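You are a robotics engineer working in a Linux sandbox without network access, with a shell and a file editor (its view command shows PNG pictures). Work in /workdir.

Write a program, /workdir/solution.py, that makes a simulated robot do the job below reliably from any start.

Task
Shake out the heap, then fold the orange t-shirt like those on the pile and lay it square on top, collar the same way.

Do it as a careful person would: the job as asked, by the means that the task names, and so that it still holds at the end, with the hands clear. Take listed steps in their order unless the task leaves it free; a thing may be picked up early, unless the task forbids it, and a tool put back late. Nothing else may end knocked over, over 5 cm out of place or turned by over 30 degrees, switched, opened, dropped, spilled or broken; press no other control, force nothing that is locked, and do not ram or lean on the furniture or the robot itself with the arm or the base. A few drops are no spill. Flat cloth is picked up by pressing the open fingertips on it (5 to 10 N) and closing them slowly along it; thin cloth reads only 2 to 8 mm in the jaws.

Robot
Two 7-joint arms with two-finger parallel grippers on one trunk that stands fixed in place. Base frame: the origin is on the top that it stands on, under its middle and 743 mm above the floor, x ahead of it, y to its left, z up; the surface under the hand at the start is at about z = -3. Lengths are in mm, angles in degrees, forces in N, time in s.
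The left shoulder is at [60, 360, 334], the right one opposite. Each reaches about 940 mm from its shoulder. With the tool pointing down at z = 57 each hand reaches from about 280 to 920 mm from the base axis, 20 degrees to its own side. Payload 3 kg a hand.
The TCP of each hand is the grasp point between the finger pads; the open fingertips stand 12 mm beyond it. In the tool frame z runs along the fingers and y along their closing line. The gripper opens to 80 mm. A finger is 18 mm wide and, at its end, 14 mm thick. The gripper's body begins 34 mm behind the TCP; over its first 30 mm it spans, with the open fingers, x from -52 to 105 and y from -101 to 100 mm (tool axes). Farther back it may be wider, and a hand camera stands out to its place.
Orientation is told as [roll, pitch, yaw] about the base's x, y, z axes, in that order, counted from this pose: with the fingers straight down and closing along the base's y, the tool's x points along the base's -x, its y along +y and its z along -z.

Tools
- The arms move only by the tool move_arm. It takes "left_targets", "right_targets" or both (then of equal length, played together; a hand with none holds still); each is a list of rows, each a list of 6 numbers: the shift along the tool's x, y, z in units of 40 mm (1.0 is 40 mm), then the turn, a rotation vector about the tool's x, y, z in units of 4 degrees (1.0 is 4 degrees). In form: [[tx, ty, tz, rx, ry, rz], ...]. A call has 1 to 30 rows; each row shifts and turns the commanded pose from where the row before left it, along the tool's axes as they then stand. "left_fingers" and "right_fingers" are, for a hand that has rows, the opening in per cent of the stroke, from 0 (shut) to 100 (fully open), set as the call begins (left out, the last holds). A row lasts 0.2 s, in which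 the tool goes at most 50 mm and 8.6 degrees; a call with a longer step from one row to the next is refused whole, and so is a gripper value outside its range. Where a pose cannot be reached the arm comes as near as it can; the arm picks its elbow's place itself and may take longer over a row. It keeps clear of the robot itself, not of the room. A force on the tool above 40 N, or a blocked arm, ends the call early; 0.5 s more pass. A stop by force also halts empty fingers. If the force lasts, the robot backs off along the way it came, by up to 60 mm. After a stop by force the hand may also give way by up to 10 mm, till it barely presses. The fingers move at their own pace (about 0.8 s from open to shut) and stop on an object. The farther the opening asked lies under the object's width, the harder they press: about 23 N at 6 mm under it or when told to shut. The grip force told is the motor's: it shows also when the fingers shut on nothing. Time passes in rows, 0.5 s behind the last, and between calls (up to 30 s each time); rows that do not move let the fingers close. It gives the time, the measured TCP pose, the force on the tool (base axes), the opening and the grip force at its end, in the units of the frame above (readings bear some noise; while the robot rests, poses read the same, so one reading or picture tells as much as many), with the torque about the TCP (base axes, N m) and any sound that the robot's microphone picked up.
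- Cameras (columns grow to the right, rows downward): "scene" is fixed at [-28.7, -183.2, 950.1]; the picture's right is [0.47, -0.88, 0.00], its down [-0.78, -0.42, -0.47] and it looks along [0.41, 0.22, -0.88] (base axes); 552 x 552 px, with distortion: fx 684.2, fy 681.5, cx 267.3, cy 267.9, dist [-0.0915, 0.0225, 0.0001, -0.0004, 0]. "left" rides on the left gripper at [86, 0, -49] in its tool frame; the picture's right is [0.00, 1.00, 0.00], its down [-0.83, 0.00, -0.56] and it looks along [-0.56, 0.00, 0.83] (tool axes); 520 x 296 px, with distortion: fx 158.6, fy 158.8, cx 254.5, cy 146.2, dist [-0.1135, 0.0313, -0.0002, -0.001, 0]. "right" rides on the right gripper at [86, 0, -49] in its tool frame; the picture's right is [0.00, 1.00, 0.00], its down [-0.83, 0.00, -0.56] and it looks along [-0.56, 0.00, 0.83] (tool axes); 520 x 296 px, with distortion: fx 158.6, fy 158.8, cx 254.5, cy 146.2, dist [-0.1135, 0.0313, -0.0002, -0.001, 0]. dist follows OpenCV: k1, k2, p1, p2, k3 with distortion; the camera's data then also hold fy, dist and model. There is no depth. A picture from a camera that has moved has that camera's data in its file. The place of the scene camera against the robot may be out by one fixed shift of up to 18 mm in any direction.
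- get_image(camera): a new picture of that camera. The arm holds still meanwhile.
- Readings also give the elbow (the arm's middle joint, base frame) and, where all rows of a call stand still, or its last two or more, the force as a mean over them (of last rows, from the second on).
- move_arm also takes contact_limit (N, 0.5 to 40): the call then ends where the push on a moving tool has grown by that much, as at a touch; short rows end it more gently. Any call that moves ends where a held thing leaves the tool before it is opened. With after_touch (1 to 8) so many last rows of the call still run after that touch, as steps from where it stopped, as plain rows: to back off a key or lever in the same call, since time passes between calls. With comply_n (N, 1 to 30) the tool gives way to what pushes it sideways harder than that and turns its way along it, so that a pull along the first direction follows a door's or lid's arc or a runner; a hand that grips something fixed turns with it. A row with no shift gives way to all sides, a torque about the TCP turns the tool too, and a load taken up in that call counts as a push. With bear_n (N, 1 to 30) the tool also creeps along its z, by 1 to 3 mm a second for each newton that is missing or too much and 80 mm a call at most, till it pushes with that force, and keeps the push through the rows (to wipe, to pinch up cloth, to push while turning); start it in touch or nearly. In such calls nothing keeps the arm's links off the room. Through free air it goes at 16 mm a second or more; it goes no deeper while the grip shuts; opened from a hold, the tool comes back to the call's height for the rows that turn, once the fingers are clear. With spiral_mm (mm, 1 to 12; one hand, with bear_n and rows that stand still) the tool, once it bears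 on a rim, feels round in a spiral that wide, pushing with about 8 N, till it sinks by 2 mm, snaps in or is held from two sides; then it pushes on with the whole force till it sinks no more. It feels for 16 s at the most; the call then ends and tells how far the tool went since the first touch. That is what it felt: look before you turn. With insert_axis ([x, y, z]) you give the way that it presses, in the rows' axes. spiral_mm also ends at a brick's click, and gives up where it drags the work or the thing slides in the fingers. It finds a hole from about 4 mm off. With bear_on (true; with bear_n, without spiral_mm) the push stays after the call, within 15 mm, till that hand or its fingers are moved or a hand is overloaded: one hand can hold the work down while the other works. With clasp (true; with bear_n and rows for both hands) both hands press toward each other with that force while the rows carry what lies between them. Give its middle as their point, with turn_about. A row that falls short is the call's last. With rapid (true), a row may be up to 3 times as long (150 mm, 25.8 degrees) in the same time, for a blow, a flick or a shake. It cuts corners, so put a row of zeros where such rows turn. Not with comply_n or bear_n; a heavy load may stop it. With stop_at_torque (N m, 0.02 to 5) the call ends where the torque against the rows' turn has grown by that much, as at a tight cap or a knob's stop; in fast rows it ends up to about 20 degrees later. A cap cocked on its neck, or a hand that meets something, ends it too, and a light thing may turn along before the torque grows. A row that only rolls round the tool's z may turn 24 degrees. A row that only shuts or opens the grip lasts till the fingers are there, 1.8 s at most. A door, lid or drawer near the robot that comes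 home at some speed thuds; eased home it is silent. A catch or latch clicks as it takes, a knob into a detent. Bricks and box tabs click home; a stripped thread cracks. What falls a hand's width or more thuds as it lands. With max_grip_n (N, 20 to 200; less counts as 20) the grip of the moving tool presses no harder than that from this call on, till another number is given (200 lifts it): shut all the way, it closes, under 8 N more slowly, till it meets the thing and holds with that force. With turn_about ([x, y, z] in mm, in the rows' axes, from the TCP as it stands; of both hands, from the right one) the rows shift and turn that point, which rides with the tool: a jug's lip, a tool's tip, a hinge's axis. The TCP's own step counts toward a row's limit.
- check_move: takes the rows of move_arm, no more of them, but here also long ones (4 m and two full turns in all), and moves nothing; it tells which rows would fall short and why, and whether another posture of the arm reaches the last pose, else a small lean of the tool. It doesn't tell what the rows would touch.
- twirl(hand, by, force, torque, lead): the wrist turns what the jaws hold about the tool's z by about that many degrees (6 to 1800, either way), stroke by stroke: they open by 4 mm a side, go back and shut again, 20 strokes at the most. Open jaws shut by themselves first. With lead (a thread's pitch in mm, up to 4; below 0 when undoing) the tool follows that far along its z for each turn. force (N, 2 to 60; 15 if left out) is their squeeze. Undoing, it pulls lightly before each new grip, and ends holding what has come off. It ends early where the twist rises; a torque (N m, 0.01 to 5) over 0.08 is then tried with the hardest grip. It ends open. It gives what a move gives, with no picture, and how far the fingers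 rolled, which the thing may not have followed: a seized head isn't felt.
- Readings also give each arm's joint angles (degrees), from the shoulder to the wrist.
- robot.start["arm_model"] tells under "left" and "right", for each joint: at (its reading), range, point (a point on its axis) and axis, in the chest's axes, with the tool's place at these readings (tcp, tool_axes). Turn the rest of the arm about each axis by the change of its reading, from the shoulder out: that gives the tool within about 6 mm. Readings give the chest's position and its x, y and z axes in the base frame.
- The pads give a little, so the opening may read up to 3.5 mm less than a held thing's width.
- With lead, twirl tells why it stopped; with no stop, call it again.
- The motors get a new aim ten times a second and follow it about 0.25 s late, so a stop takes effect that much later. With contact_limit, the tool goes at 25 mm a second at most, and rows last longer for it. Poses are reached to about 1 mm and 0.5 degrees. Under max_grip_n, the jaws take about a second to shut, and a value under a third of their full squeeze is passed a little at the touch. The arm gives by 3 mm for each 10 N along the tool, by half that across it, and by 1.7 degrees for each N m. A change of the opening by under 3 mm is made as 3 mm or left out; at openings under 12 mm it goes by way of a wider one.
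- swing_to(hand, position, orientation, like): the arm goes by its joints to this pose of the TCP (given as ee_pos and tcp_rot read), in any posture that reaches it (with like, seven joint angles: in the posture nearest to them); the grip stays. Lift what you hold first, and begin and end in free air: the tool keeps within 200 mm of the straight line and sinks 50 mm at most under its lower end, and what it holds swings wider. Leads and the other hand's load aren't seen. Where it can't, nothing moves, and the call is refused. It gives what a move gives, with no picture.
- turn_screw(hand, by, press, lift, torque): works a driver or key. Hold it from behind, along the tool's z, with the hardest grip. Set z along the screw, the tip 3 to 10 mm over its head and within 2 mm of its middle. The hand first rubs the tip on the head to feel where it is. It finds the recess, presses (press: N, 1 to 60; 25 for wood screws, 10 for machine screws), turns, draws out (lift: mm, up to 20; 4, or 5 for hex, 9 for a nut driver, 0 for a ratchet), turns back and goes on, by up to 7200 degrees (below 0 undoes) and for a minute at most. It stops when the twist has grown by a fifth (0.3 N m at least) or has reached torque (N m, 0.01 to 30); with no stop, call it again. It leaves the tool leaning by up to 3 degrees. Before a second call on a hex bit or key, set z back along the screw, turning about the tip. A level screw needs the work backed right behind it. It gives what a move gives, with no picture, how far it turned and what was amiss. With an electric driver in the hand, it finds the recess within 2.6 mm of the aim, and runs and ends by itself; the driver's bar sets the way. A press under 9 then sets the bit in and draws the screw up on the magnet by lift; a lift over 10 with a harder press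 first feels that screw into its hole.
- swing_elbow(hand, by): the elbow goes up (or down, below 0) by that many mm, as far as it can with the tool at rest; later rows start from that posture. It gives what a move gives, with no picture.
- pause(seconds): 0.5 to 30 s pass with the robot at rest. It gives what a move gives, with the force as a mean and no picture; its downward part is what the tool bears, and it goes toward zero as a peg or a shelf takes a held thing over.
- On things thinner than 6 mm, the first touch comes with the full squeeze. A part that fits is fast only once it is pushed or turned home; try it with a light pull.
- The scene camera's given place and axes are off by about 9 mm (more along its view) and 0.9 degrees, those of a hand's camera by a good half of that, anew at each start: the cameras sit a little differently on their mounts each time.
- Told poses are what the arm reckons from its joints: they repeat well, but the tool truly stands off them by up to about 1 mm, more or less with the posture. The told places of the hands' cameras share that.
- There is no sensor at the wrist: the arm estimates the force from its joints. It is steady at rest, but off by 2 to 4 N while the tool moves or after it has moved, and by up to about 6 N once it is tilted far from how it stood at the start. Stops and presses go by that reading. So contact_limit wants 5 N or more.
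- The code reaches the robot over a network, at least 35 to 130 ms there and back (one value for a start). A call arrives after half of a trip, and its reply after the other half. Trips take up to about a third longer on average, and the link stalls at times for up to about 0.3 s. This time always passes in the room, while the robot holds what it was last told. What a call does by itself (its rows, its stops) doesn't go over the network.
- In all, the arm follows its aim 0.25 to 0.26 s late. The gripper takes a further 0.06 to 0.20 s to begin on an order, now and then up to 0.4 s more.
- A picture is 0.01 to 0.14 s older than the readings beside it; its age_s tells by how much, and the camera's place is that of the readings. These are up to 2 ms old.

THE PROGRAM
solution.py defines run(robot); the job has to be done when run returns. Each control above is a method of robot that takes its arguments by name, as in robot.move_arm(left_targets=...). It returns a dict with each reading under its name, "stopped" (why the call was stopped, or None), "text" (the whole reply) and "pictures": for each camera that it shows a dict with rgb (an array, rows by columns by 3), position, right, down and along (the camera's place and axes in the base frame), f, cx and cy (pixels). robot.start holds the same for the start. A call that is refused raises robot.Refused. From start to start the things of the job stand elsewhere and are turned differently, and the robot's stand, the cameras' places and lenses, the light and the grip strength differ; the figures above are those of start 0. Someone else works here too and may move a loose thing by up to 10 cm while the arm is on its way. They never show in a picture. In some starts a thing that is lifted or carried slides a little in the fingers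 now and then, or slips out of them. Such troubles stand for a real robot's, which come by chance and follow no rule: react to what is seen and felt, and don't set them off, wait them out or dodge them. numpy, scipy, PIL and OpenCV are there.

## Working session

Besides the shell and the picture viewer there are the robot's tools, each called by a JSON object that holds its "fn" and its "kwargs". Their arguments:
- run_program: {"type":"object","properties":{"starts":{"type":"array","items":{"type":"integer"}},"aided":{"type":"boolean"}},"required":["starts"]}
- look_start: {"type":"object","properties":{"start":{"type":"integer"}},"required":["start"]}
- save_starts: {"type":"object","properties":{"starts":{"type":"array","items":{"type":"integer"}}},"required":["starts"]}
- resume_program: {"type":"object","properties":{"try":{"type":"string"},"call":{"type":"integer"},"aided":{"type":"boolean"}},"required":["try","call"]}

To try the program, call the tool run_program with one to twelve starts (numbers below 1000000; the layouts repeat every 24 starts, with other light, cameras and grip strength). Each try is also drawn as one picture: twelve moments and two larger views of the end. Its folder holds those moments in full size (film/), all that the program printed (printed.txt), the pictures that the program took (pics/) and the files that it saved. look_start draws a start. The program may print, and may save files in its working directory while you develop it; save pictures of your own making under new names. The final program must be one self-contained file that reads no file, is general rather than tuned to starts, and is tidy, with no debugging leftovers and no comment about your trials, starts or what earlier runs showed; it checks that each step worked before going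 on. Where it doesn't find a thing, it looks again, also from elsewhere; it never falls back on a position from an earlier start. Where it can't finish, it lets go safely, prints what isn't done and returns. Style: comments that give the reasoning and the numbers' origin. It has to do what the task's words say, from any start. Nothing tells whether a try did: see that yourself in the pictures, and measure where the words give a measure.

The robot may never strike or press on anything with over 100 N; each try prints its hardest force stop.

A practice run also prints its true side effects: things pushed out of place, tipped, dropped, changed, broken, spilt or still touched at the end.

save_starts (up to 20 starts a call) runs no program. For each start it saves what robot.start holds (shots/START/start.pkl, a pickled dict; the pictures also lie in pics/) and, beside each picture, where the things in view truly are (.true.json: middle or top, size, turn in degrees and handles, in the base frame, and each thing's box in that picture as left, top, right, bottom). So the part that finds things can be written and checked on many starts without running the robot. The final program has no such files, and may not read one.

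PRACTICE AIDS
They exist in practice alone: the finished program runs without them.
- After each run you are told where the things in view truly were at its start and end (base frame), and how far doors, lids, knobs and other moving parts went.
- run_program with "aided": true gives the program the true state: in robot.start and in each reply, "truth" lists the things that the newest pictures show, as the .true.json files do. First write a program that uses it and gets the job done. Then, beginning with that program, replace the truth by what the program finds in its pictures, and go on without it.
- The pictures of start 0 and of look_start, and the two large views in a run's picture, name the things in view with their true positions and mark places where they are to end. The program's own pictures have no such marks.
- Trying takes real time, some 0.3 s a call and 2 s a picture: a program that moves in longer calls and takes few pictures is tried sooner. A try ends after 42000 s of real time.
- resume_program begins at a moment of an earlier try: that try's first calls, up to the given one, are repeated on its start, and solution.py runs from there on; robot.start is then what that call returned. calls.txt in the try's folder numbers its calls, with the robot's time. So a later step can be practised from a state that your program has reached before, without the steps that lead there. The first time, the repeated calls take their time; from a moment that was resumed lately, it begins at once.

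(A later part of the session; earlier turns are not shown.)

```bash
cd /workdir; cat > dev/rows.py <<'E'
# rows.py out size maxcols first dirs... : one row of looks per run
import sys; sys.path.insert(0,'/workdir/dev')
from show import *
from multiprocessing import Pool
size,cols,first=map(int,sys.argv[2:5])
def one(f): return draw(f,size,not os.environ.get('NOFIT'),int(os.environ.get('REACH',360))) if f else (np.zeros((size+1,size+1,3),np.uint8),'')
fs=[]
for d in sys.argv[5:]: fs+=(sorted(glob.glob(d+'/look*.pkl'))[first:]+[None]*cols)[:cols]
r=Pool(2).map(one,fs)
tile([cv2.resize(np.ascontiguousarray(x[0]),(size,size)) for x in r],cols,sys.argv[1],[x[1] for x in r])
E
python3 dev/rows.py view/a.jpg 220 8 1 runs/011_start{29,59,87,112,137}; python3 dev/rows.py view/b.jpg 220 8 1 runs/011_start{144,177,193,239,253}; grep -h FAIL runs/011_*/log.txt | cut -c1-420
```

```text
[28s] FAIL the right hand fell short of its aim {'left': array([400., 480., 400.,   0.,   0.,   0.]), 'right': array([ 57. ,  74. , 105. , 214.3,   0. ,   0. ])} t: 23.2 | left_ee_pos: [397.6, 467.0, 401.3] | left_tcp_rot: [-0.1, 0.8, -0.2] | left_contact_force: [-0.7, -0.1, -1.0] | left_ft_torque: [-0.03, -0.01, 0.18] | left_gripper_width: 80.0 | left_grip_force: 0.0 | left_joint angles: [-20.7, -36.8, 2.6, 142.8, 1
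[29s] FAIL the right hand fell short of its aim {'left': array([400., 480., 400.,   0.,   0.,   0.]), 'right': array([ 57. ,  74. , 105. , 214.3,   0. ,   0. ])} t: 24.0 | left_ee_pos: [398.7, 470.3, 401.4] | left_tcp_rot: [0.0, 0.8, -0.3] | left_contact_force: [-1.5, 0.3, -1.4] | left_ft_torque: [0.11, -0.27, 0.13] | left_gripper_width: 80.0 | left_grip_force: 0.2 | left_joint angles: [-20.8, -36.4, 2.4, 142.5, 1.2,
[30s] FAIL the right hand fell short of its aim {'left': array([400., 480., 400.,   0.,   0.,   0.]), 'right': array([ 57. ,  74. , 105. , 214.3,   0. ,   0. ])} t: 24.7 | left_ee_pos: [398.4, 473.2, 401.3] | left_tcp_rot: [0.2, 0.4, 0.2] | left_contact_force: [-1.2, -0.5, -0.9] | left_ft_torque: [0.11, -0.18, 0.08] | left_gripper_width: 80.0 | left_grip_force: 0.0 | left_joint angles: [-21.1, -36.6, 2.2, 142.8, 1.1,
[47s] FAIL the right hand fell short of its aim {'left': array([400., 480., 400.,   0.,   0.,   0.]), 'right': array([ 57. ,  74. , 105. , 259.3,   0. ,   0. ])} t: 43.5 | left_ee_pos: [405.0, 463.1, 397.1] | left_tcp_rot: [-0.3, 0.6, -2.8] | left_contact_force: [0.5, -1.1, -0.9] | left_ft_torque: [0.2, 0.11, 0.06] | left_gripper_width: 80.0 | left_grip_force: 0.1 | left_joint angles: [-20.9, -35.7, 3.5, 142.7, 2.2, 
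[1621s] FAIL the left hand fell short of its aim {'left': array([ 694. ,   60.9,   22.1, -138.5,   -0. ,    0. ]), 'right': array([ 302. , -285.9,   22.1,   41.5,   15.3,   -0. ])} t: 108.0 | left_ee_pos: [671.4, 87.5, 52.8] | left_tcp_rot: [0.1, 0.1, -138.6] | left_contact_force: [-2.1, -0.7, -0.9] | left_ft_torque: [-0.04, -0.01, 0.01] | left_gripper_width: 4.9 | left_grip_force: 19.5 | left_joint angles: [2.1, 46.
[4685s] FAIL the left hand fell short of its aim {'left': array([ 684.5,   56.1,   19.9, -139.2,   -0. ,    0. ]), 'right': array([ 277.6, -295. ,   19.9,   40.8,   22.9,   -0. ])} t: 302.4 | left_ee_pos: [662.3, 82.6, 49.6] | left_tcp_rot: [0.0, 0.2, -139.1] | left_contact_force: [-1.9, -0.4, -1.3] | left_ft_torque: [-0.06, 0.03, 0.0] | left_gripper_width: 3.9 | left_grip_force: 19.6 | left_joint angles: [35.6, 43.5
[1946s] FAIL the left hand fell short of its aim {'left': array([563.4,  -3.6, 430. ,   0. ,  20. ,   0. ]), 'right': array([ 563.4, -283.6,  430. ,    0. ,   20. ,    0. ])} t: 227.2 | left_ee_pos: [381.8, -194.8, 299.6] | left_tcp_rot: [-0.1, 7.5, -7.0] | left_contact_force: [-0.6, -0.4, -1.7] | left_ft_torque: [0.1, -0.07, -0.08] | left_gripper_width: 80.0 | left_grip_force: 0.0 | left_joint angles: [25.8, 24.9, 3
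[2586s] FAIL the left hand fell short of its aim {'left': array([ 177.7, -206. ,   89.5,  -27.9,    0. ,    0. ]), 'right': array([ 340.5, -292.1,   89.5,  152.1,  -13. ,    0. ])} t: 269.5 | left_ee_pos: [181.4, -194.8, 25.2] | left_tcp_rot: [0.0, 0.2, -27.8] | left_contact_force: [-0.8, -0.6, -1.0] | left_ft_torque: [0.11, -0.05, -0.04] | left_gripper_width: 40.5 | left_grip_force: 0.0 | left_joint angles: [56.2, 3
[1953s] FAIL the left hand fell short of its aim {'left': array([ 122. ,  -17. ,   98. , -165.6,    0. ,    0. ]), 'right': array([ 400., -480.,  400.,    0.,    0.,    0.])} t: 137.6 | left_ee_pos: [244.4, 13.6, 284.9] | left_tcp_rot: [-0.3, 7.1, -109.1] | left_contact_force: [0.1, 2.1, 0.0] | left_ft_torque: [-0.24, 0.06, 0.07] | left_gripper_width: 79.9 | left_grip_force: 0.1 | left_joint angles: [163.7, 68.6, -11
[1954s] FAIL the left hand fell short of its aim {'left': array([ 122. ,  -17. ,   98. , -165.6,    0. ,    0. ]), 'right': array([ 400., -480.,  400.,    0.,    0.,    0.])} t: 138.4 | left_ee_pos: [244.9, 13.9, 285.0] | left_tcp_rot: [-0.3, 7.0, -108.8] | left_contact_force: [0.0, 2.4, 0.3] | left_ft_torque: [-0.28, 0.04, 0.04] | left_gripper_width: 79.9 | left_grip_force: 0.0 | left_joint angles: [163.6, 68.5, -11
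[1955s] FAIL the left hand fell short of its aim {'left': array([ 122. ,  -17. ,   98. , -165.6,    0. ,    0. ]), 'right': array([ 400., -480.,  400.,    0.,    0.,    0.])} t: 139.2 | left_ee_pos: [244.8, 13.8, 285.0] | left_tcp_rot: [-0.3, 7.0, -108.9] | left_contact_force: [0.0, 2.5, 0.2] | left_ft_torque: [-0.28, 0.03, 0.04] | left_gripper_width: 79.9 | left_grip_force: 0.1 | left_joint angles: [163.6, 68.5, -11
[1956s] FAIL the left hand fell short of its aim {'left': array([ 122. ,  -17. ,   98. , -165.6,    0. ,    0. ]), 'right': array([ 400., -480.,  400.,    0.,    0.,    0.])} t: 140.0 | left_ee_pos: [244.8, 13.9, 285.0] | left_tcp_rot: [-0.3, 7.0, -108.9] | left_contact_force: [0.1, 2.4, 0.3] | left_ft_torque: [-0.28, 0.04, 0.04] | left_gripper_width: 79.9 | left_grip_force: 0.1 | left_joint angles: [163.6, 68.5, -11
[1957s] FAIL the left hand fell short of its aim {'left': array([ 122. ,  -17. ,   98. , -165.6,    0. ,    0. ]), 'right': array([ 400., -480.,  400.,    0.,    0.,    0.])} t: 140.8 | left_ee_pos: [244.8, 13.8, 285.0] | left_tcp_rot: [-0.3, 7.0, -108.9] | left_contact_force: [0.0, 2.4, 0.3] | left_ft_torque: [-0.28, 0.04, 0.04] | left_gripper_width: 79.9 | left_grip_force: 0.1 | left_joint angles: [163.6, 68.5, -11
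[3197s] FAIL the left hand fell short of its aim {'left': array([ 694.5,  111. ,   20.8, -130. ,   -0. ,    0. ]), 'right': array([ 313.5, -343. ,   20.8,   50. ,   18.1,   -0. ])} t: 209.5 | left_ee_pos: [560.4, 222.5, 169.8] | left_tcp_rot: [-0.1, 0.0, -130.0] | left_contact_force: [-2.8, -1.3, -0.9] | left_ft_torque: [-0.11, 0.01, -0.03] | left_gripper_width: 4.8 | left_grip_force: 16.6 | left_joint angles: [84.1,
[1248s] FAIL the left hand fell short of its aim {'left': array([204.5, 230.1,  28.1, -28.8,  25. ,   0. ]), 'right': array([664. , -22.2,  28.1, 151.2,  -0. ,  -0. ])} t: 69.8 | left_ee_pos: [35.7, -77.2, 341.9] | left_tcp_rot: [0.0, 0.1, -28.8] | left_contact_force: [1.0, -1.5, -0.2] | left_ft_torque: [0.05, -0.16, 0.22] | left_gripper_width: 3.2 | left_grip_force: 25.2 | left_joint angles: [112.1, -20.3, -17.6, 13
[2362s] FAIL the left hand fell short of its aim {'left': array([ 580.9, -339.6,  373.4, -200. ,   25. ,   -0. ]), 'right': array([  27.7, -138.2,  373.4,  -20. ,   -0. ,    0. ])} t: 133.8 | left_ee_pos: [552.9, -326.5, 371.8] | left_tcp_rot: [-0.1, 24.9, 159.8] | left_contact_force: [0.6, -0.1, -0.3] | left_ft_torque: [0.08, 0.14, 0.17] | left_gripper_width: 4.3 | left_grip_force: 23.6 | left_joint angles: [66.0, 6
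[1338s] FAIL the left hand fell short of its aim {'left': array([ 201.8, -238.8,   90.2,    8.8,    0. ,    0. ]), 'right': array([ 724.9, -157.4,   90.2,  188.8,    0. ,    0. ])} t: 78.4 | left_ee_pos: [200.3, -233.4, 25.5] | left_tcp_rot: [0.2, -0.2, 9.0] | left_contact_force: [0.3, 0.7, -1.7] | left_ft_torque: [-0.17, 0.18, 0.34] | left_gripper_width: 40.2 | left_grip_force: 0.1 | left_joint angles: [57.6, 41.2, 
[1357s] FAIL the left hand fell short of its aim {'left': array([ 200.5, -233.2,  150. ,    9. ,    0.2,   -0.1]), 'right': array([ 726. , -157.4,  150. ,  188.8,   -0.1,   -0.3])} t: 81.3 | left_ee_pos: [200.5, -232.5, 111.0] | left_tcp_rot: [-0.1, 0.2, 9.0] | left_contact_force: [-0.3, -0.1, -1.2] | left_ft_torque: [0.12, 0.08, 0.18] | left_gripper_width: 80.0 | left_grip_force: 0.1 | left_joint angles: [53.9, 30.7
[24s] FAIL the right hand fell short of its aim {'left': array([400., 480., 400.,   0.,   0.,   0.]), 'right': array([ 77. ,  73. , 105. ,  12.6,   0. ,   0. ])} t: 19.3 | left_ee_pos: [400.0, 455.1, 402.1] | left_tcp_rot: [-0.3, 1.1, -0.2] | left_contact_force: [-0.3, -0.5, 0.7] | left_ft_torque: [-0.01, -0.11, 0.13] | left_gripper_width: 79.9 | left_grip_force: 0.0 | left_joint angles: [3.1, -38.2, -15.2, 142.4, -9
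[26s] FAIL the right hand fell short of its aim {'left': array([400., 480., 400.,   0.,   0.,   0.]), 'right': array([ 77. ,  73. , 105. ,  12.6,   0. ,   0. ])} t: 20.1 | left_ee_pos: [399.8, 466.9, 401.1] | left_tcp_rot: [-0.1, 0.6, 0.1] | left_contact_force: [0.2, -1.5, 0.8] | left_ft_torque: [0.11, -0.06, 0.04] | left_gripper_width: 79.9 | left_grip_force: 0.1 | left_joint angles: [2.5, -38.1, -16.2, 142.4, -10.3
[27s] FAIL the right hand fell short of its aim {'left': array([400., 480., 400.,   0.,   0.,   0.]), 'right': array([ 77. ,  73. , 105. ,  12.6,   0. ,   0. ])} t: 21.2 | left_ee_pos: [400.0, 474.2, 400.6] | left_tcp_rot: [-0.2, 0.6, 0.1] | left_contact_force: [-0.4, -1.7, 1.0] | left_ft_torque: [0.08, -0.02, 0.13] | left_gripper_width: 79.9 | left_grip_force: 0.1 | left_joint angles: [3.1, -38.0, -17.7, 142.2, -11.
[27s] FAIL the right hand fell short of its aim {'left': array([400., 480., 400.,   0.,   0.,   0.]), 'right': array([ 77. ,  73. , 105. ,  12.6,   0. ,   0. ])} t: 22.0 | left_ee_pos: [400.2, 476.6, 400.5] | left_tcp_rot: [0.1, -0.1, 0.1] | left_contact_force: [-0.4, -1.4, 1.2] | left_ft_torque: [0.15, -0.08, 0.09] | left_gripper_width: 79.9 | left_grip_force: 0.1 | left_joint angles: [2.9, -38.3, -17.8, 142.5, -11.
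[1396s] FAIL the left hand fell short of its aim {'left': array([105.5, -79. ,  89.5, -40. ,   0. ,   0. ]), 'right': array([ 544.8, -447.6,   89.5,  140. ,    0. ,    0. ])} t: 79.2 | left_ee_pos: [120.5, -59.3, 29.5] | left_tcp_rot: [0.2, 0.1, -40.0] | left_contact_force: [-2.0, 0.2, -0.8] | left_ft_torque: [0.12, -0.21, 0.0] | left_gripper_width: 40.5 | left_grip_force: 0.0 | left_joint angles: [74.2, 20.8, 5.4, 1
[1976s] FAIL the left hand fell short of its aim {'left': array([485.6,  -8.7, 430. ,   0. ,  20. ,   0. ]), 'right': array([ 485.6, -288.7,  430. ,    0. ,   20. ,    0. ])} t: 122.5 | left_ee_pos: [263.4, -251.9, 179.5] | left_tcp_rot: [-0.4, 2.9, -17.2] | left_contact_force: [-0.9, -0.1, -2.7] | left_ft_torque: [-0.07, -0.1, -0.34] | left_gripper_width: 80.0 | left_grip_force: 0.0 | left_joint angles: [36.4, 33.8,
[1980s] FAIL the left hand fell short of its aim {'left': array([474.7, -34.4, 430. ,   0. ,  20. ,   0. ]), 'right': array([ 474.7, -314.4,  430. ,    0. ,   20. ,    0. ])} t: 126.6 | left_ee_pos: [263.9, -251.0, 180.4] | left_tcp_rot: [-0.3, 2.9, -17.2] | left_contact_force: [-2.2, -0.4, -3.3] | left_ft_torque: [-0.11, -0.4, -0.19] | left_gripper_width: 80.0 | left_grip_force: 0.1 | left_joint angles: [36.3, 33.6,
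[3413s] FAIL the left hand fell short of its aim {'left': array([ 700.9,   10.7,   85.3, -140. ,    0. ,    0. ])} t: 183.6 | left_ee_pos: [699.3, 14.6, 20.7] | left_tcp_rot: [0.1, -0.1, -140.1] | left_contact_force: [-0.5, -2.1, -2.5] | left_ft_torque: [0.19, -0.14, 0.08] | left_gripper_width: 39.5 | left_grip_force: 0.1 | left_joint angles: [163.6, -98.8, -94.0, 73.8, -97.3, 83.7, -82.1] | left_elbow: [381.8, 368.9
[4615s] FAIL the left hand fell short of its aim {'left': array([ 706.9,   -6.5,   85.3, -154.8,    0. ,    0. ]), 'right': array([ 224.9, -232.9,   85.3,   25.2,   25. ,    0. ])} t: 257.9 | left_ee_pos: [697.6, 12.8, 20.9] | left_tcp_rot: [-0.1, 0.0, -154.9] | left_contact_force: [-1.7, -1.6, -1.3] | left_ft_torque: [0.18, -0.25, 0.01] | left_gripper_width: 39.5 | left_grip_force: 0.2 | left_joint angles: [163.7, -
[4400s] FAIL the left hand fell short of its aim {'left': array([262. , 100. ,  95.4, -77.9,   0. ,   0. ]), 'right': array([292. , -53. ,  95.4, 102.1,   0. ,   0. ])} t: 303.6 | left_ee_pos: [275.9, 110.9, 123.2] | left_tcp_rot: [-0.1, 0.0, -74.3] | left_contact_force: [0.3, 0.5, 1.1] | left_ft_torque: [0.1, 0.08, -0.04] | left_gripper_width: 80.0 | left_grip_force: 0.0 | left_joint angles: [159.8, 41.7, -95.2, 163
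```

View /workdir/view/a.jpg

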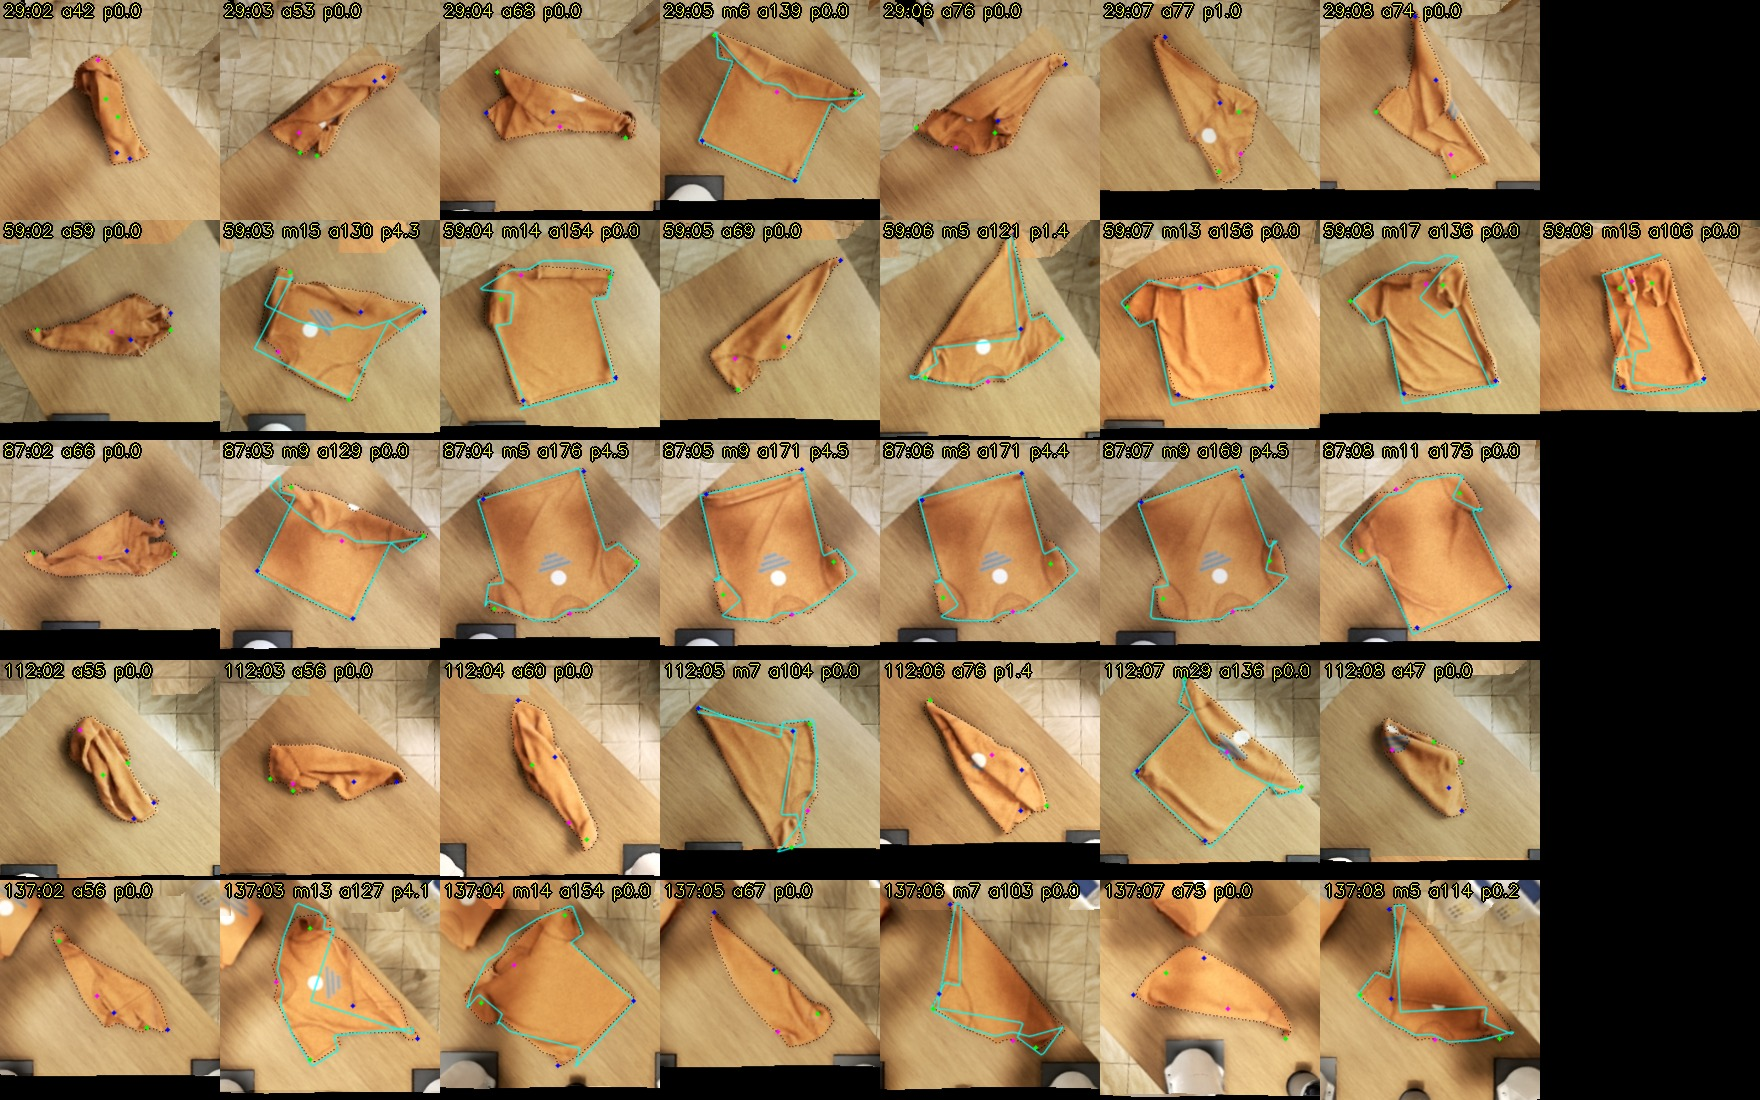

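View /workdir/view/b.jpg

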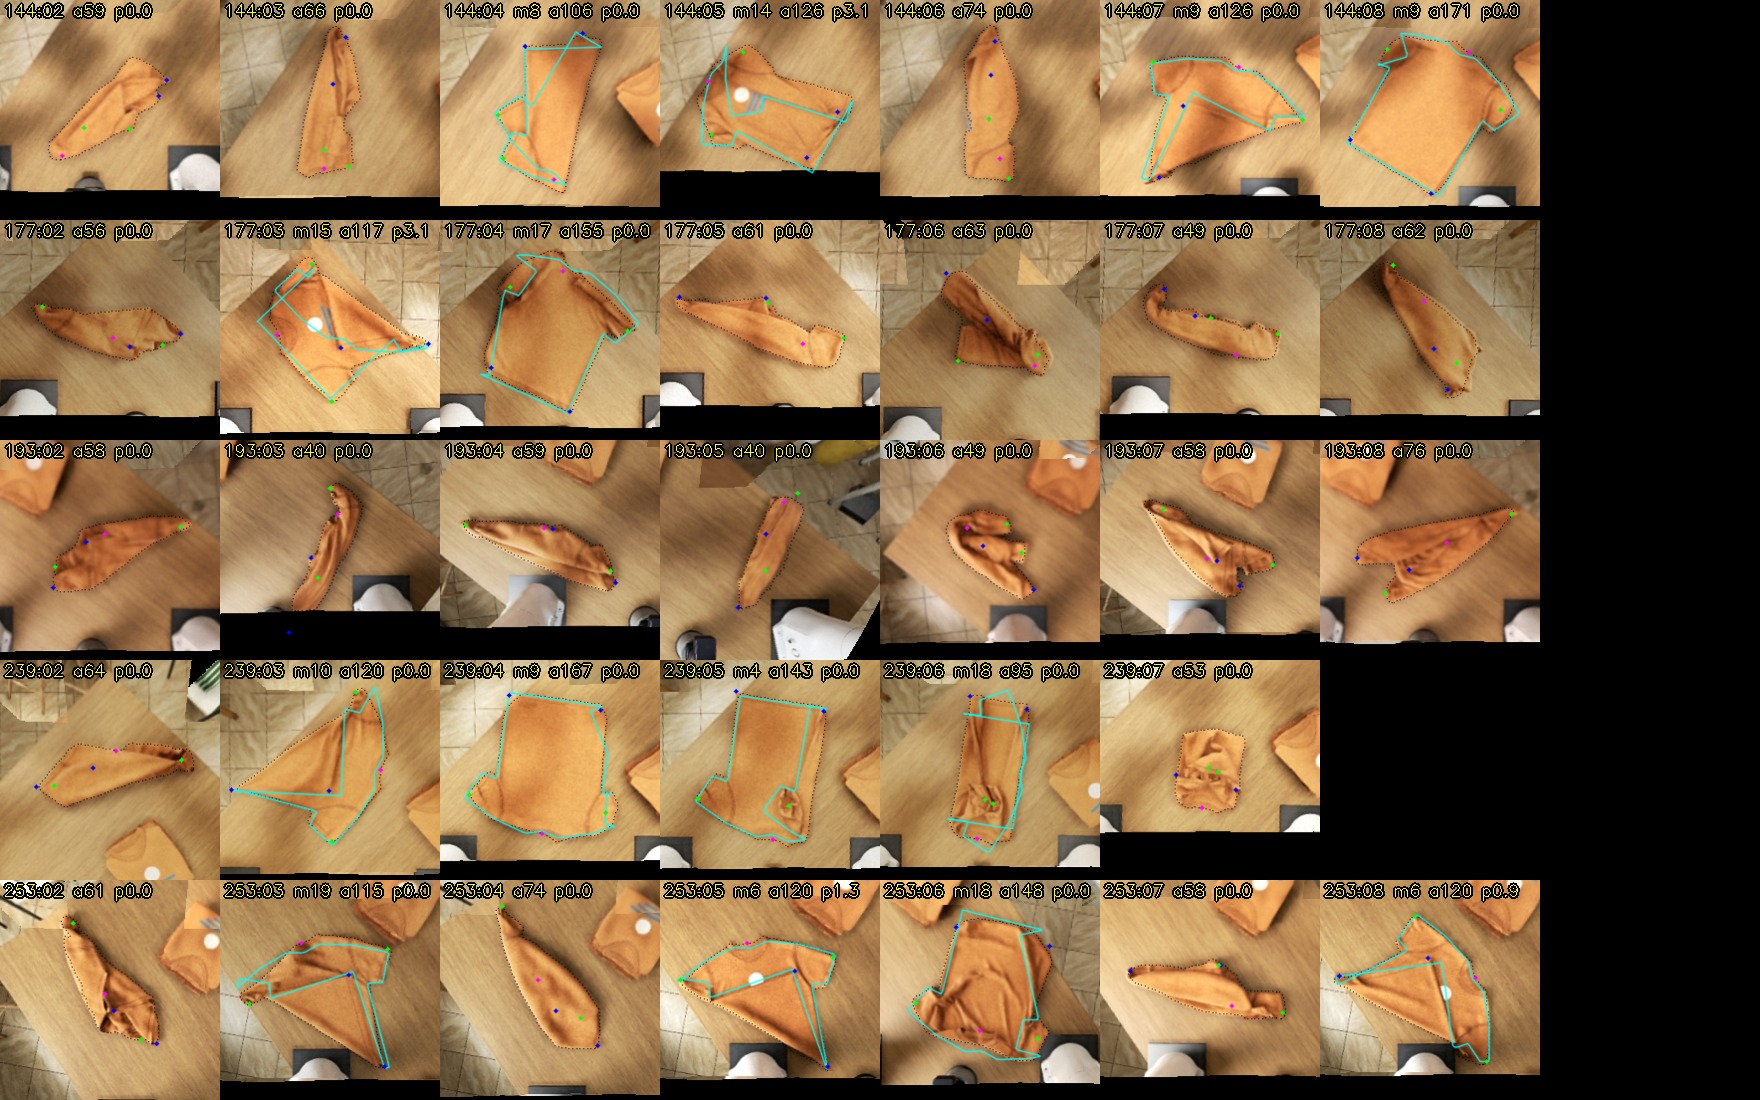

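```bash
cd /workdir && REACH=300 NOFIT=1 python3 dev/show.py view/a.jpg 4 400 runs/011_start239:3: runs/011_start87:4,8 runs/011_start144:8 runs/011_start59:7; for f in runs/011_*/log.txt; do grep FAIL $f | sed -E 's/.*FAIL the (\w+).* t: ([0-9.]+) .*left_joint angles: (\[[^]]*\]).*right_joint angles: (\[[^]]*\]).*chest axes: \[\[[^|]*\|?(.*)/\1 \2 \3 \4 \5/' | sed -E 's/\.[0-9]//g' | cut -c1-250 | awk -v f=${f:14:3} '{print f,$0}' | uniq -f 17; done
```

```text
137 right 23 [-20, -36, 2, 142, 1, 74, -19] [163, -7, -76, 150, -18, 31, -92] 
144 left 227 [25, 24, 38, 94, -9, 69, 58] [-51, 24, 63, 105, -32, 66, -79] 
177 left 137 [163, 68, -112, 142, 52, 85, -90] [-111, 48, 128, 128, -32, 93, 31] 
193 left 69 [112, -20, -17, 137, -6, 62, 69] [32, -20, -26, 139, -10, 59, -138] 
2/l left 78 [57, 41, 18, 110, -23, 31, 101] [-14, 60, 38, 86, -44, 49, -148] 
239 right 19 [3, -38, -15, 142, -9, 76, -6] [136, -2, -51, 151, 0, 30, 73] 
284 left 79 [74, 20, 5, 149, -10, 10, 49] [-2, 28, -5, 135, 8, 17, -155] 
29/ left 183 [163, -98, -94, 73, -97, 83, -82] [1, -38, -17, 142, -10, 74, -9] 
59/ left 303 [159, 41, -95, 163, 67, 46, -70] [78, 3, -24, 158, 4, 18, -52] 
```

View /workdir/view/a.jpg

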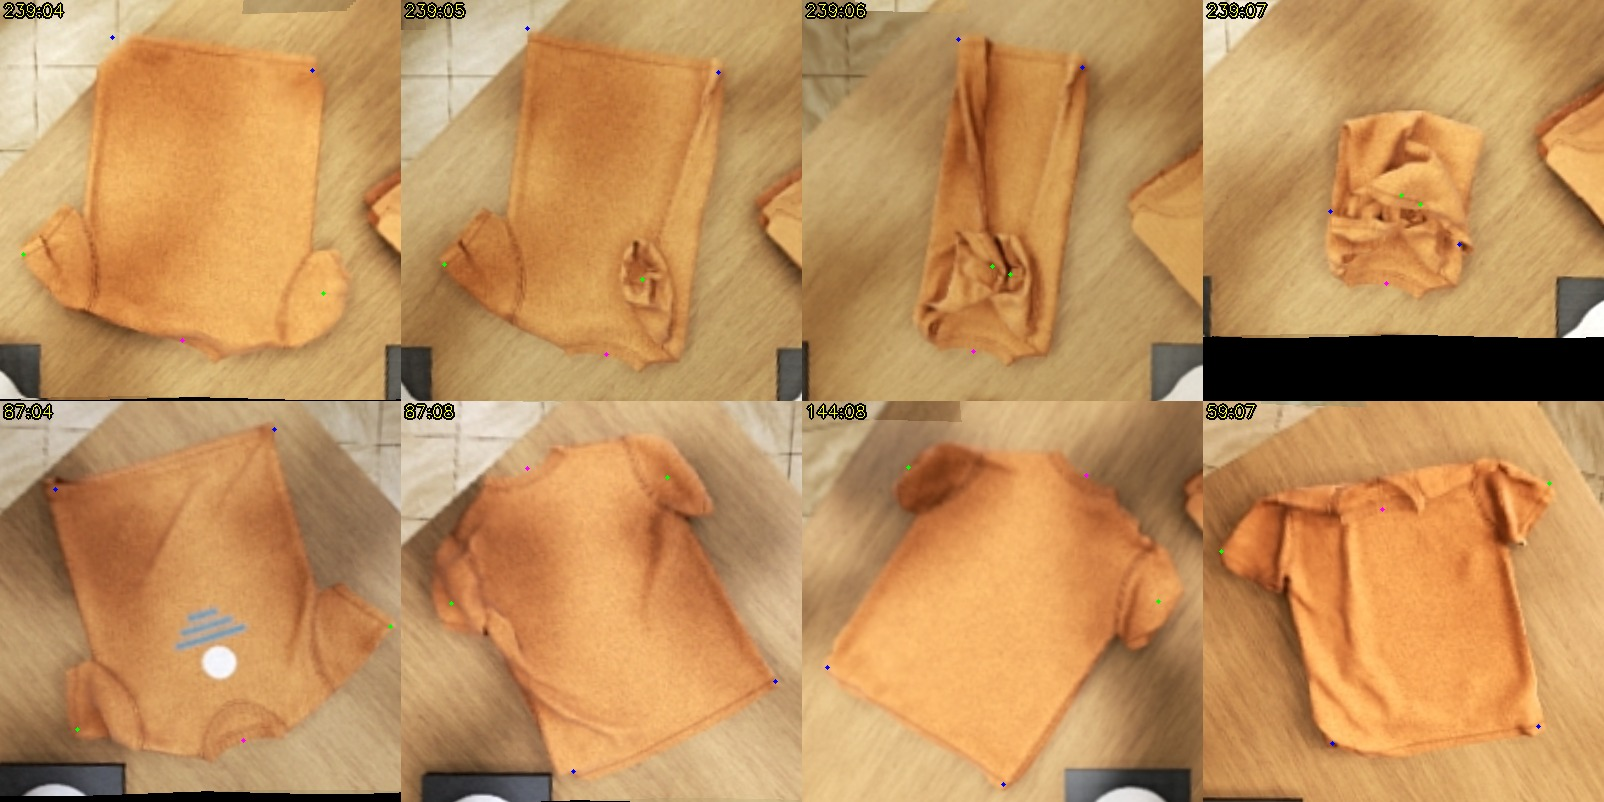

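```bash
cd /workdir && cat > dev/st.py <<'E'
import re,glob,sys,numpy as np
for f in sorted(glob.glob(f'runs/{sys.argv[1]}*/log.txt')):
    cur=[]
    for l in open(f):
        m=re.findall(r'([lr]):(\[.*?\]) F(\[.*?\]) w(\S+)',l)
        if '>stretch' in l:
            (p,F,w),(q,G,v)=[(np.array(eval(a)),np.array(eval(b)),c) for _,a,b,c in m]
            d=(p-q)[:3]; s=np.linalg.norm(d); cur.append((s,(G-F)@d/s/2))
        elif cur: print(f.split('start')[1][:-8],'%d>%d'%(cur[0][0],cur[-1][0]),' '.join('%.1f'%c[1] for c in cur)); cur=[]
E
python3 dev/st.py 011 | sort -k2 | column -c 200; python3 - <<'E'
import re,glob
seen=set()
for f in sorted(glob.glob('/workdir/runs/011*/log.txt')):
    for l in open(f):
        if 'FAIL' in l:
            t=' '.join(p for p in l.split(' | ')[1:] if not re.match('(left_|right_|chest)',p)).strip()
            k=re.sub(r'[\d.]+','N',t)
            if k not in seen: seen.add(k); print(f.split('start')[1][:-8],re.search(r' t: (\S+)',l)[1],t[:330])
E
grep -c CHECK runs/011*/log.txt | tr '\n' ' '
```

```text
137 23.2 right hand out of reach, approached as far as the arm can: row 1 (row 1: the arm would meet the robot's body; short by 20.0 mm and 7.0 degrees) left joints allow a turn about the tool's z of: [250.0, -170.0] right joints allow a turn about the tool's z of: [0.0, -90.0]
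137 108.0 right hand out of reach, approached as far as the arm can: row 12 (row 12: the arm would meet the robot's body; short by 7.0 mm and 0.0 degrees) left joints allow a turn about the tool's z of: [120.0, -260.0] right joints allow a turn about the tool's z of: [170.0, 0.0]
144 227.2 left hand out of reach, approached as far as the arm can: row 10 (row 10: the arm would meet the other arm; short by 4.0 mm and 0.0 degrees) left joints allow a turn about the tool's z of: [290.0, -60.0] right joints allow a turn about the tool's z of: [210.0, -140.0]
144 269.5 left hand out of reach, approached as far as the arm can: row 1 (row 1: the arm would meet the robot's body; short by 3.0 mm and 0.0 degrees) left joints allow a turn about the tool's z of: [0.0, -60.0] right joints allow a turn about the tool's z of: [290.0, -110.0]
177 137.6 left hand out of reach, approached as far as the arm can: row 16 (row 16: the arm would meet the robot's body; short by 4.0 mm and 1.0 degrees) left joints allow a turn about the tool's z of: [110.0, 0.0] right joints allow a turn about the tool's z of: [110.0, -270.0]
193 133.8 left hand out of reach, approached as far as the arm can: row 1 (row 1: the arm is stretched; short by 31.0 mm and 0.0 degrees) left joints allow a turn about the tool's z of: [60.0, -270.0] right joints allow a turn about the tool's z of: [60.0, -340.0]
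284 126.6 left joints allow a turn about the tool's z of: [20.0, -60.0] right joints allow a turn about the tool's z of: [250.0, -10.0]
29 183.6 left hand out of reach, approached as far as the arm can: row 2 (row 2: joint 1, 2 at its end (1 is at the shoulder); short by 4.0 mm and 0.0 degrees) left joints allow a turn about the tool's z of: [120.0, -200.0]
29 257.9 left hand out of reach, approached as far as the arm can: row 1 (row 1: joint 1, 2 at its end (1 is at the shoulder); short by 12.0 mm and 0.0 degrees) left joints allow a turn about the tool's z of: [110.0, -210.0] right joints allow a turn about the tool's z of: [130.0, -240.0]
59 303.6 left hand out of reach, approached as far as the arm can: row 12 (row 12: the arm would meet the other arm; short by 33.0 mm and 4.0 degrees) left joints allow a turn about the tool's z of: [140.0, 0.0] right joints allow a turn about the tool's z of: [10.0, -160.0]
runs/011_start112/log.txt:0 runs/011_start137/log.txt:3 runs/011_start144/log.txt:10 runs/011_start177/log.txt:0 runs/011_start193/log.txt:10 runs/011_start2/log.txt:0 runs/011_start239/log.txt:0 runs/011_start253/log.txt:4 runs/011_start284/log.txt:0 runs/011_start29/log.txt:0 runs/011_start59/log.txt:0 runs/011_start87/log.txt:0 bash: column: command not found
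```

```bash
cd /workdir && python3 dev/st.py 011 | sort -k2 | awk 'NR%3==0' ; grep -h CHECK runs/011*/log.txt | sed 's/{.*//' | cut -d' ' -f3- | cut -c1-140| sed -E 's/[0-9.]+/N/g' | sort | uniq -c | sort -rn | head -5; python3 - <<'E'
import pickle,numpy as np
s=pickle.load(open('/workdir/shots/0/start.pkl','rb'))
m=s['arm_model']['left']; print(m.keys() if isinstance(m,dict) else type(m))
for h in('left','right'):
    m=s['arm_model'][h]
    for j in m['joints']: print(h,j['at'],j['range'],np.round(j['point']),np.round(j['axis'],2))
E
```

```text
137 298>314 1.8 3.9
284 299>316 2.6 4.1
177 324>337 0.3 2.0
87 332>346 1.3 5.3
59 467>544 0.6 1.1 -0.2 0.8 1.6 2.9
177 482>546 -0.0 0.3 0.7 1.8 3.1
284 489>584 0.4 1.0 1.2 1.6 2.8 2.8 3.4
253 497>530 2.1 2.7 3.4
144 502>580 0.8 0.5 0.8 1.7 2.3 3.4
193 524>557 -0.5 -0.3 -0.1 -0.3 0.0
112 529>560 1.9 1.9 3.3
253 548>579 2.3 2.2 3.2
      6 left hand would fall short: row N, N (row N: the arm would meet the robot's body; short by N mm and N degrees; another posture of the a
      6 left hand would fall short: row N (row N: the arm would meet the robot's body; short by N mm and N degrees; another posture of the arm 
      3 left hand would fall short: row N, N, N, N, N, N, N, N, N, N, N (row N: the arm would meet the robot's body; short by N mm and N de
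      3 left hand would fall short: row N, N, N, N, N (row N: the arm would meet the other arm; short by N mm and N degrees; another posture o
      3 left hand would fall short: row N, N, N, N (row N: the arm would meet the other arm; short by N mm and N degrees; another posture of t
dict_keys(['at', 'range', 'point', 'axis', 'slides', 'tcp', 'tool_axes'])Traceback (most recent call last):
  File "<stdin>", line 6, in <module>
KeyError: 'joints'
```

```bash
cd /workdir && python3 - <<'E'
import pickle,numpy as np
s=pickle.load(open('/workdir/shots/0/start.pkl','rb'))
for h in('left','right'):
    m=s['arm_model'][h]
    for k in range(7): print(h,m['at'][k],m['range'][k],np.round(m['point'][k]),np.round(m['axis'][k],2))
E
grep -h "stay" runs/011*/log.txt | grep pinch | grep -o " w[0-9.]*" | tr -d ' w' | sort -n | awk '{a[NR]=$1}END{print NR,a[1],a[2],a[3],a[int(NR/4)],a[int(NR/2)],a[NR]}'
```

```text
left 36.64 [-164.0, 164.0] [ 60. 360.   0.] [ 0.  0. -1.]
left 16.84 [-99.0, 99.0] [ 60. 360.   0.] [0.6 0.8 0. ]
left 3.74 [-164.0, 164.0] [134. 305. 302.] [-0.23  0.17 -0.96]
left 92.89 [6.0, 174.0] [194. 254. 279.] [ 0.65  0.76 -0.02]
left -1.15 [-164.0, 164.0] [490.   2. 227.] [-0.71  0.61  0.34]
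left 70.29 [-33.0, 179.0] [490.   2. 227.] [0.65 0.76 0.  ]
left 40.61 [-209.0, 119.0] [557. -56. 120.] [-0.  0.  1.]
right -26.55 [-164.0, 164.0] [  60. -360.    0.] [0. 0. 1.]
right -36.75 [-99.0, 99.0] [  60. -360.    0.] [0.45 0.89 0.  ]
right 0.94 [-164.0, 164.0] [-109. -276.  253.] [-0.54  0.27  0.8 ]
right 156.93 [6.0, 174.0] [ -49. -304.  303.] [ 0.44  0.9  -0.01]
right 0.67 [-164.0, 164.0] [ 286. -467.  181.] [ 0.78 -0.38 -0.5 ]
right 59.86 [-33.0, 179.0] [ 286. -467.  181.] [0.44 0.9  0.  ]
right -26.2 [-209.0, 119.0] [ 365. -506.   74.] [-0.  0. -1.]
116 2.3 2.3 2.4 3.5 3.9 8.8
```

View /workdir/runs/011_start239/film.png

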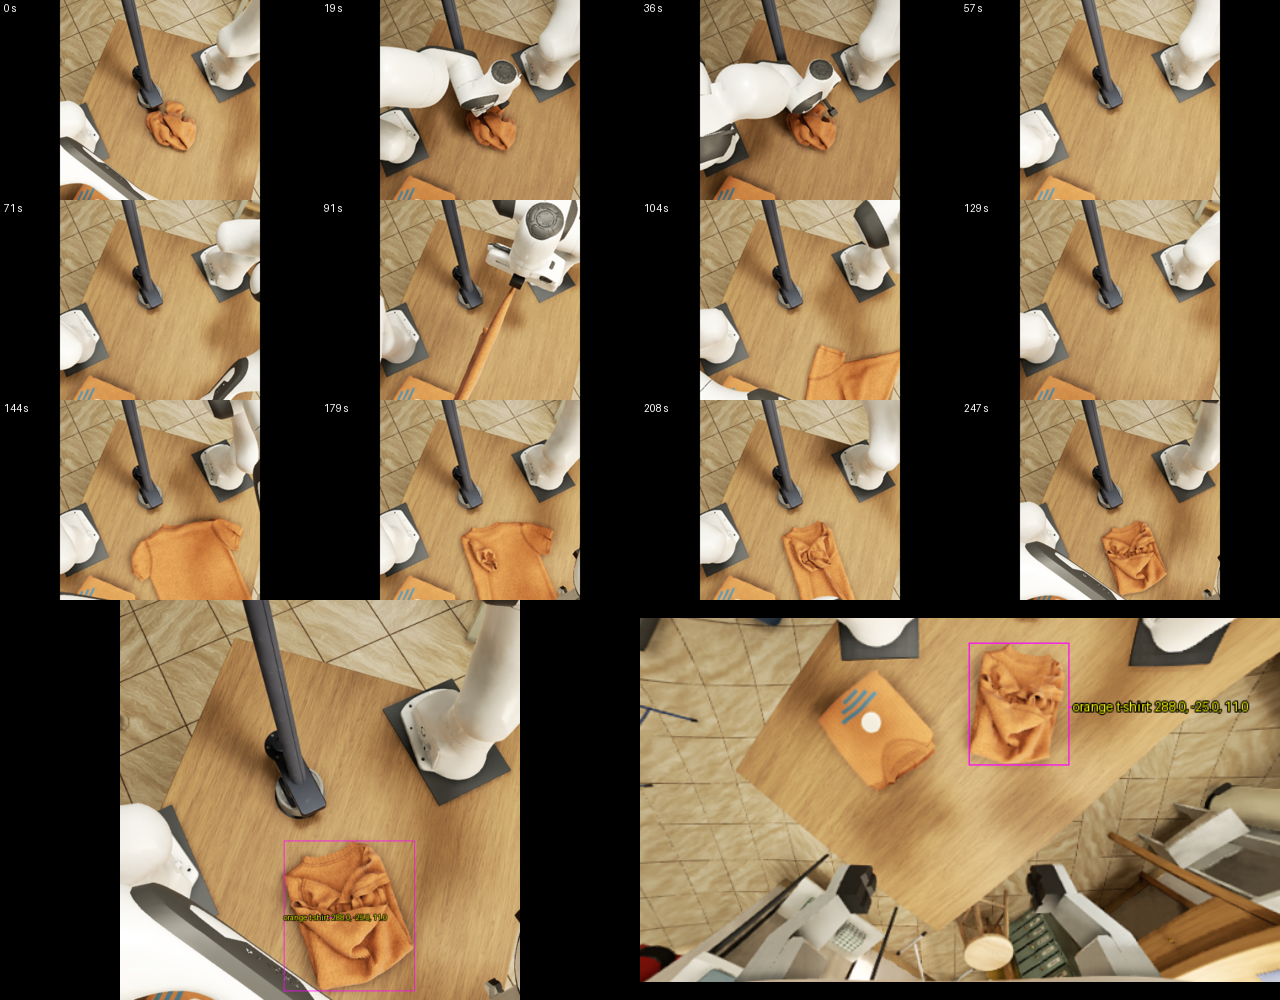

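```bash
cd /workdir
grep -n "14[0-6]\.[0-9]" runs/011_start239/calls.txt | cut -c1-100; tail -3 runs/011_start87/calls.txt | cut -c1-100;  tail -3 runs/011_start144/calls.txt | cut -c1-100; grep -A1 "LOOK 4\|MERITS" runs/011_start239/log.txt | cut -c1-400
```

```text
68:68 143.2 s move_arm
69:69 144.1 s move_arm
70:70 144.2 s get_image
71:71 144.4 s get_image
134 271.8 s move_arm
135 271.9 s get_image
136 272.0 s get_image
166 398.3 s move_arm
167 398.3 s get_image
168 398.4 s get_image
[1970s] LOOK 4 ([[616.0, 154.0, -42.0], [567.0, -146.0, 0.0], [233.0, -163.0, 5.0], [291.0, 287.0, 9.0]], [162.0, 49.0, -2.0], 0.91, 24.0)
[1970s] LIE [368.9  16.1 171.6 105.  189.9] 8.517552297655467 167319 False 39.98369720431211
[1971s] MERITS {(1, 0): array([-39.4]), (1, 50): array([-0.7]), (1, 100): array([-44.6]), (1, 150): array([-67.]), (-1, 0): array([-39.4]), (-1, 50): array([-55.7]), (-1, 100): array([-61.]), (-1, 150): array([-103.6])}
[1971s] FOLD [np.float64(33.82720947265625), np.float64(-5.793471510983977)]
```

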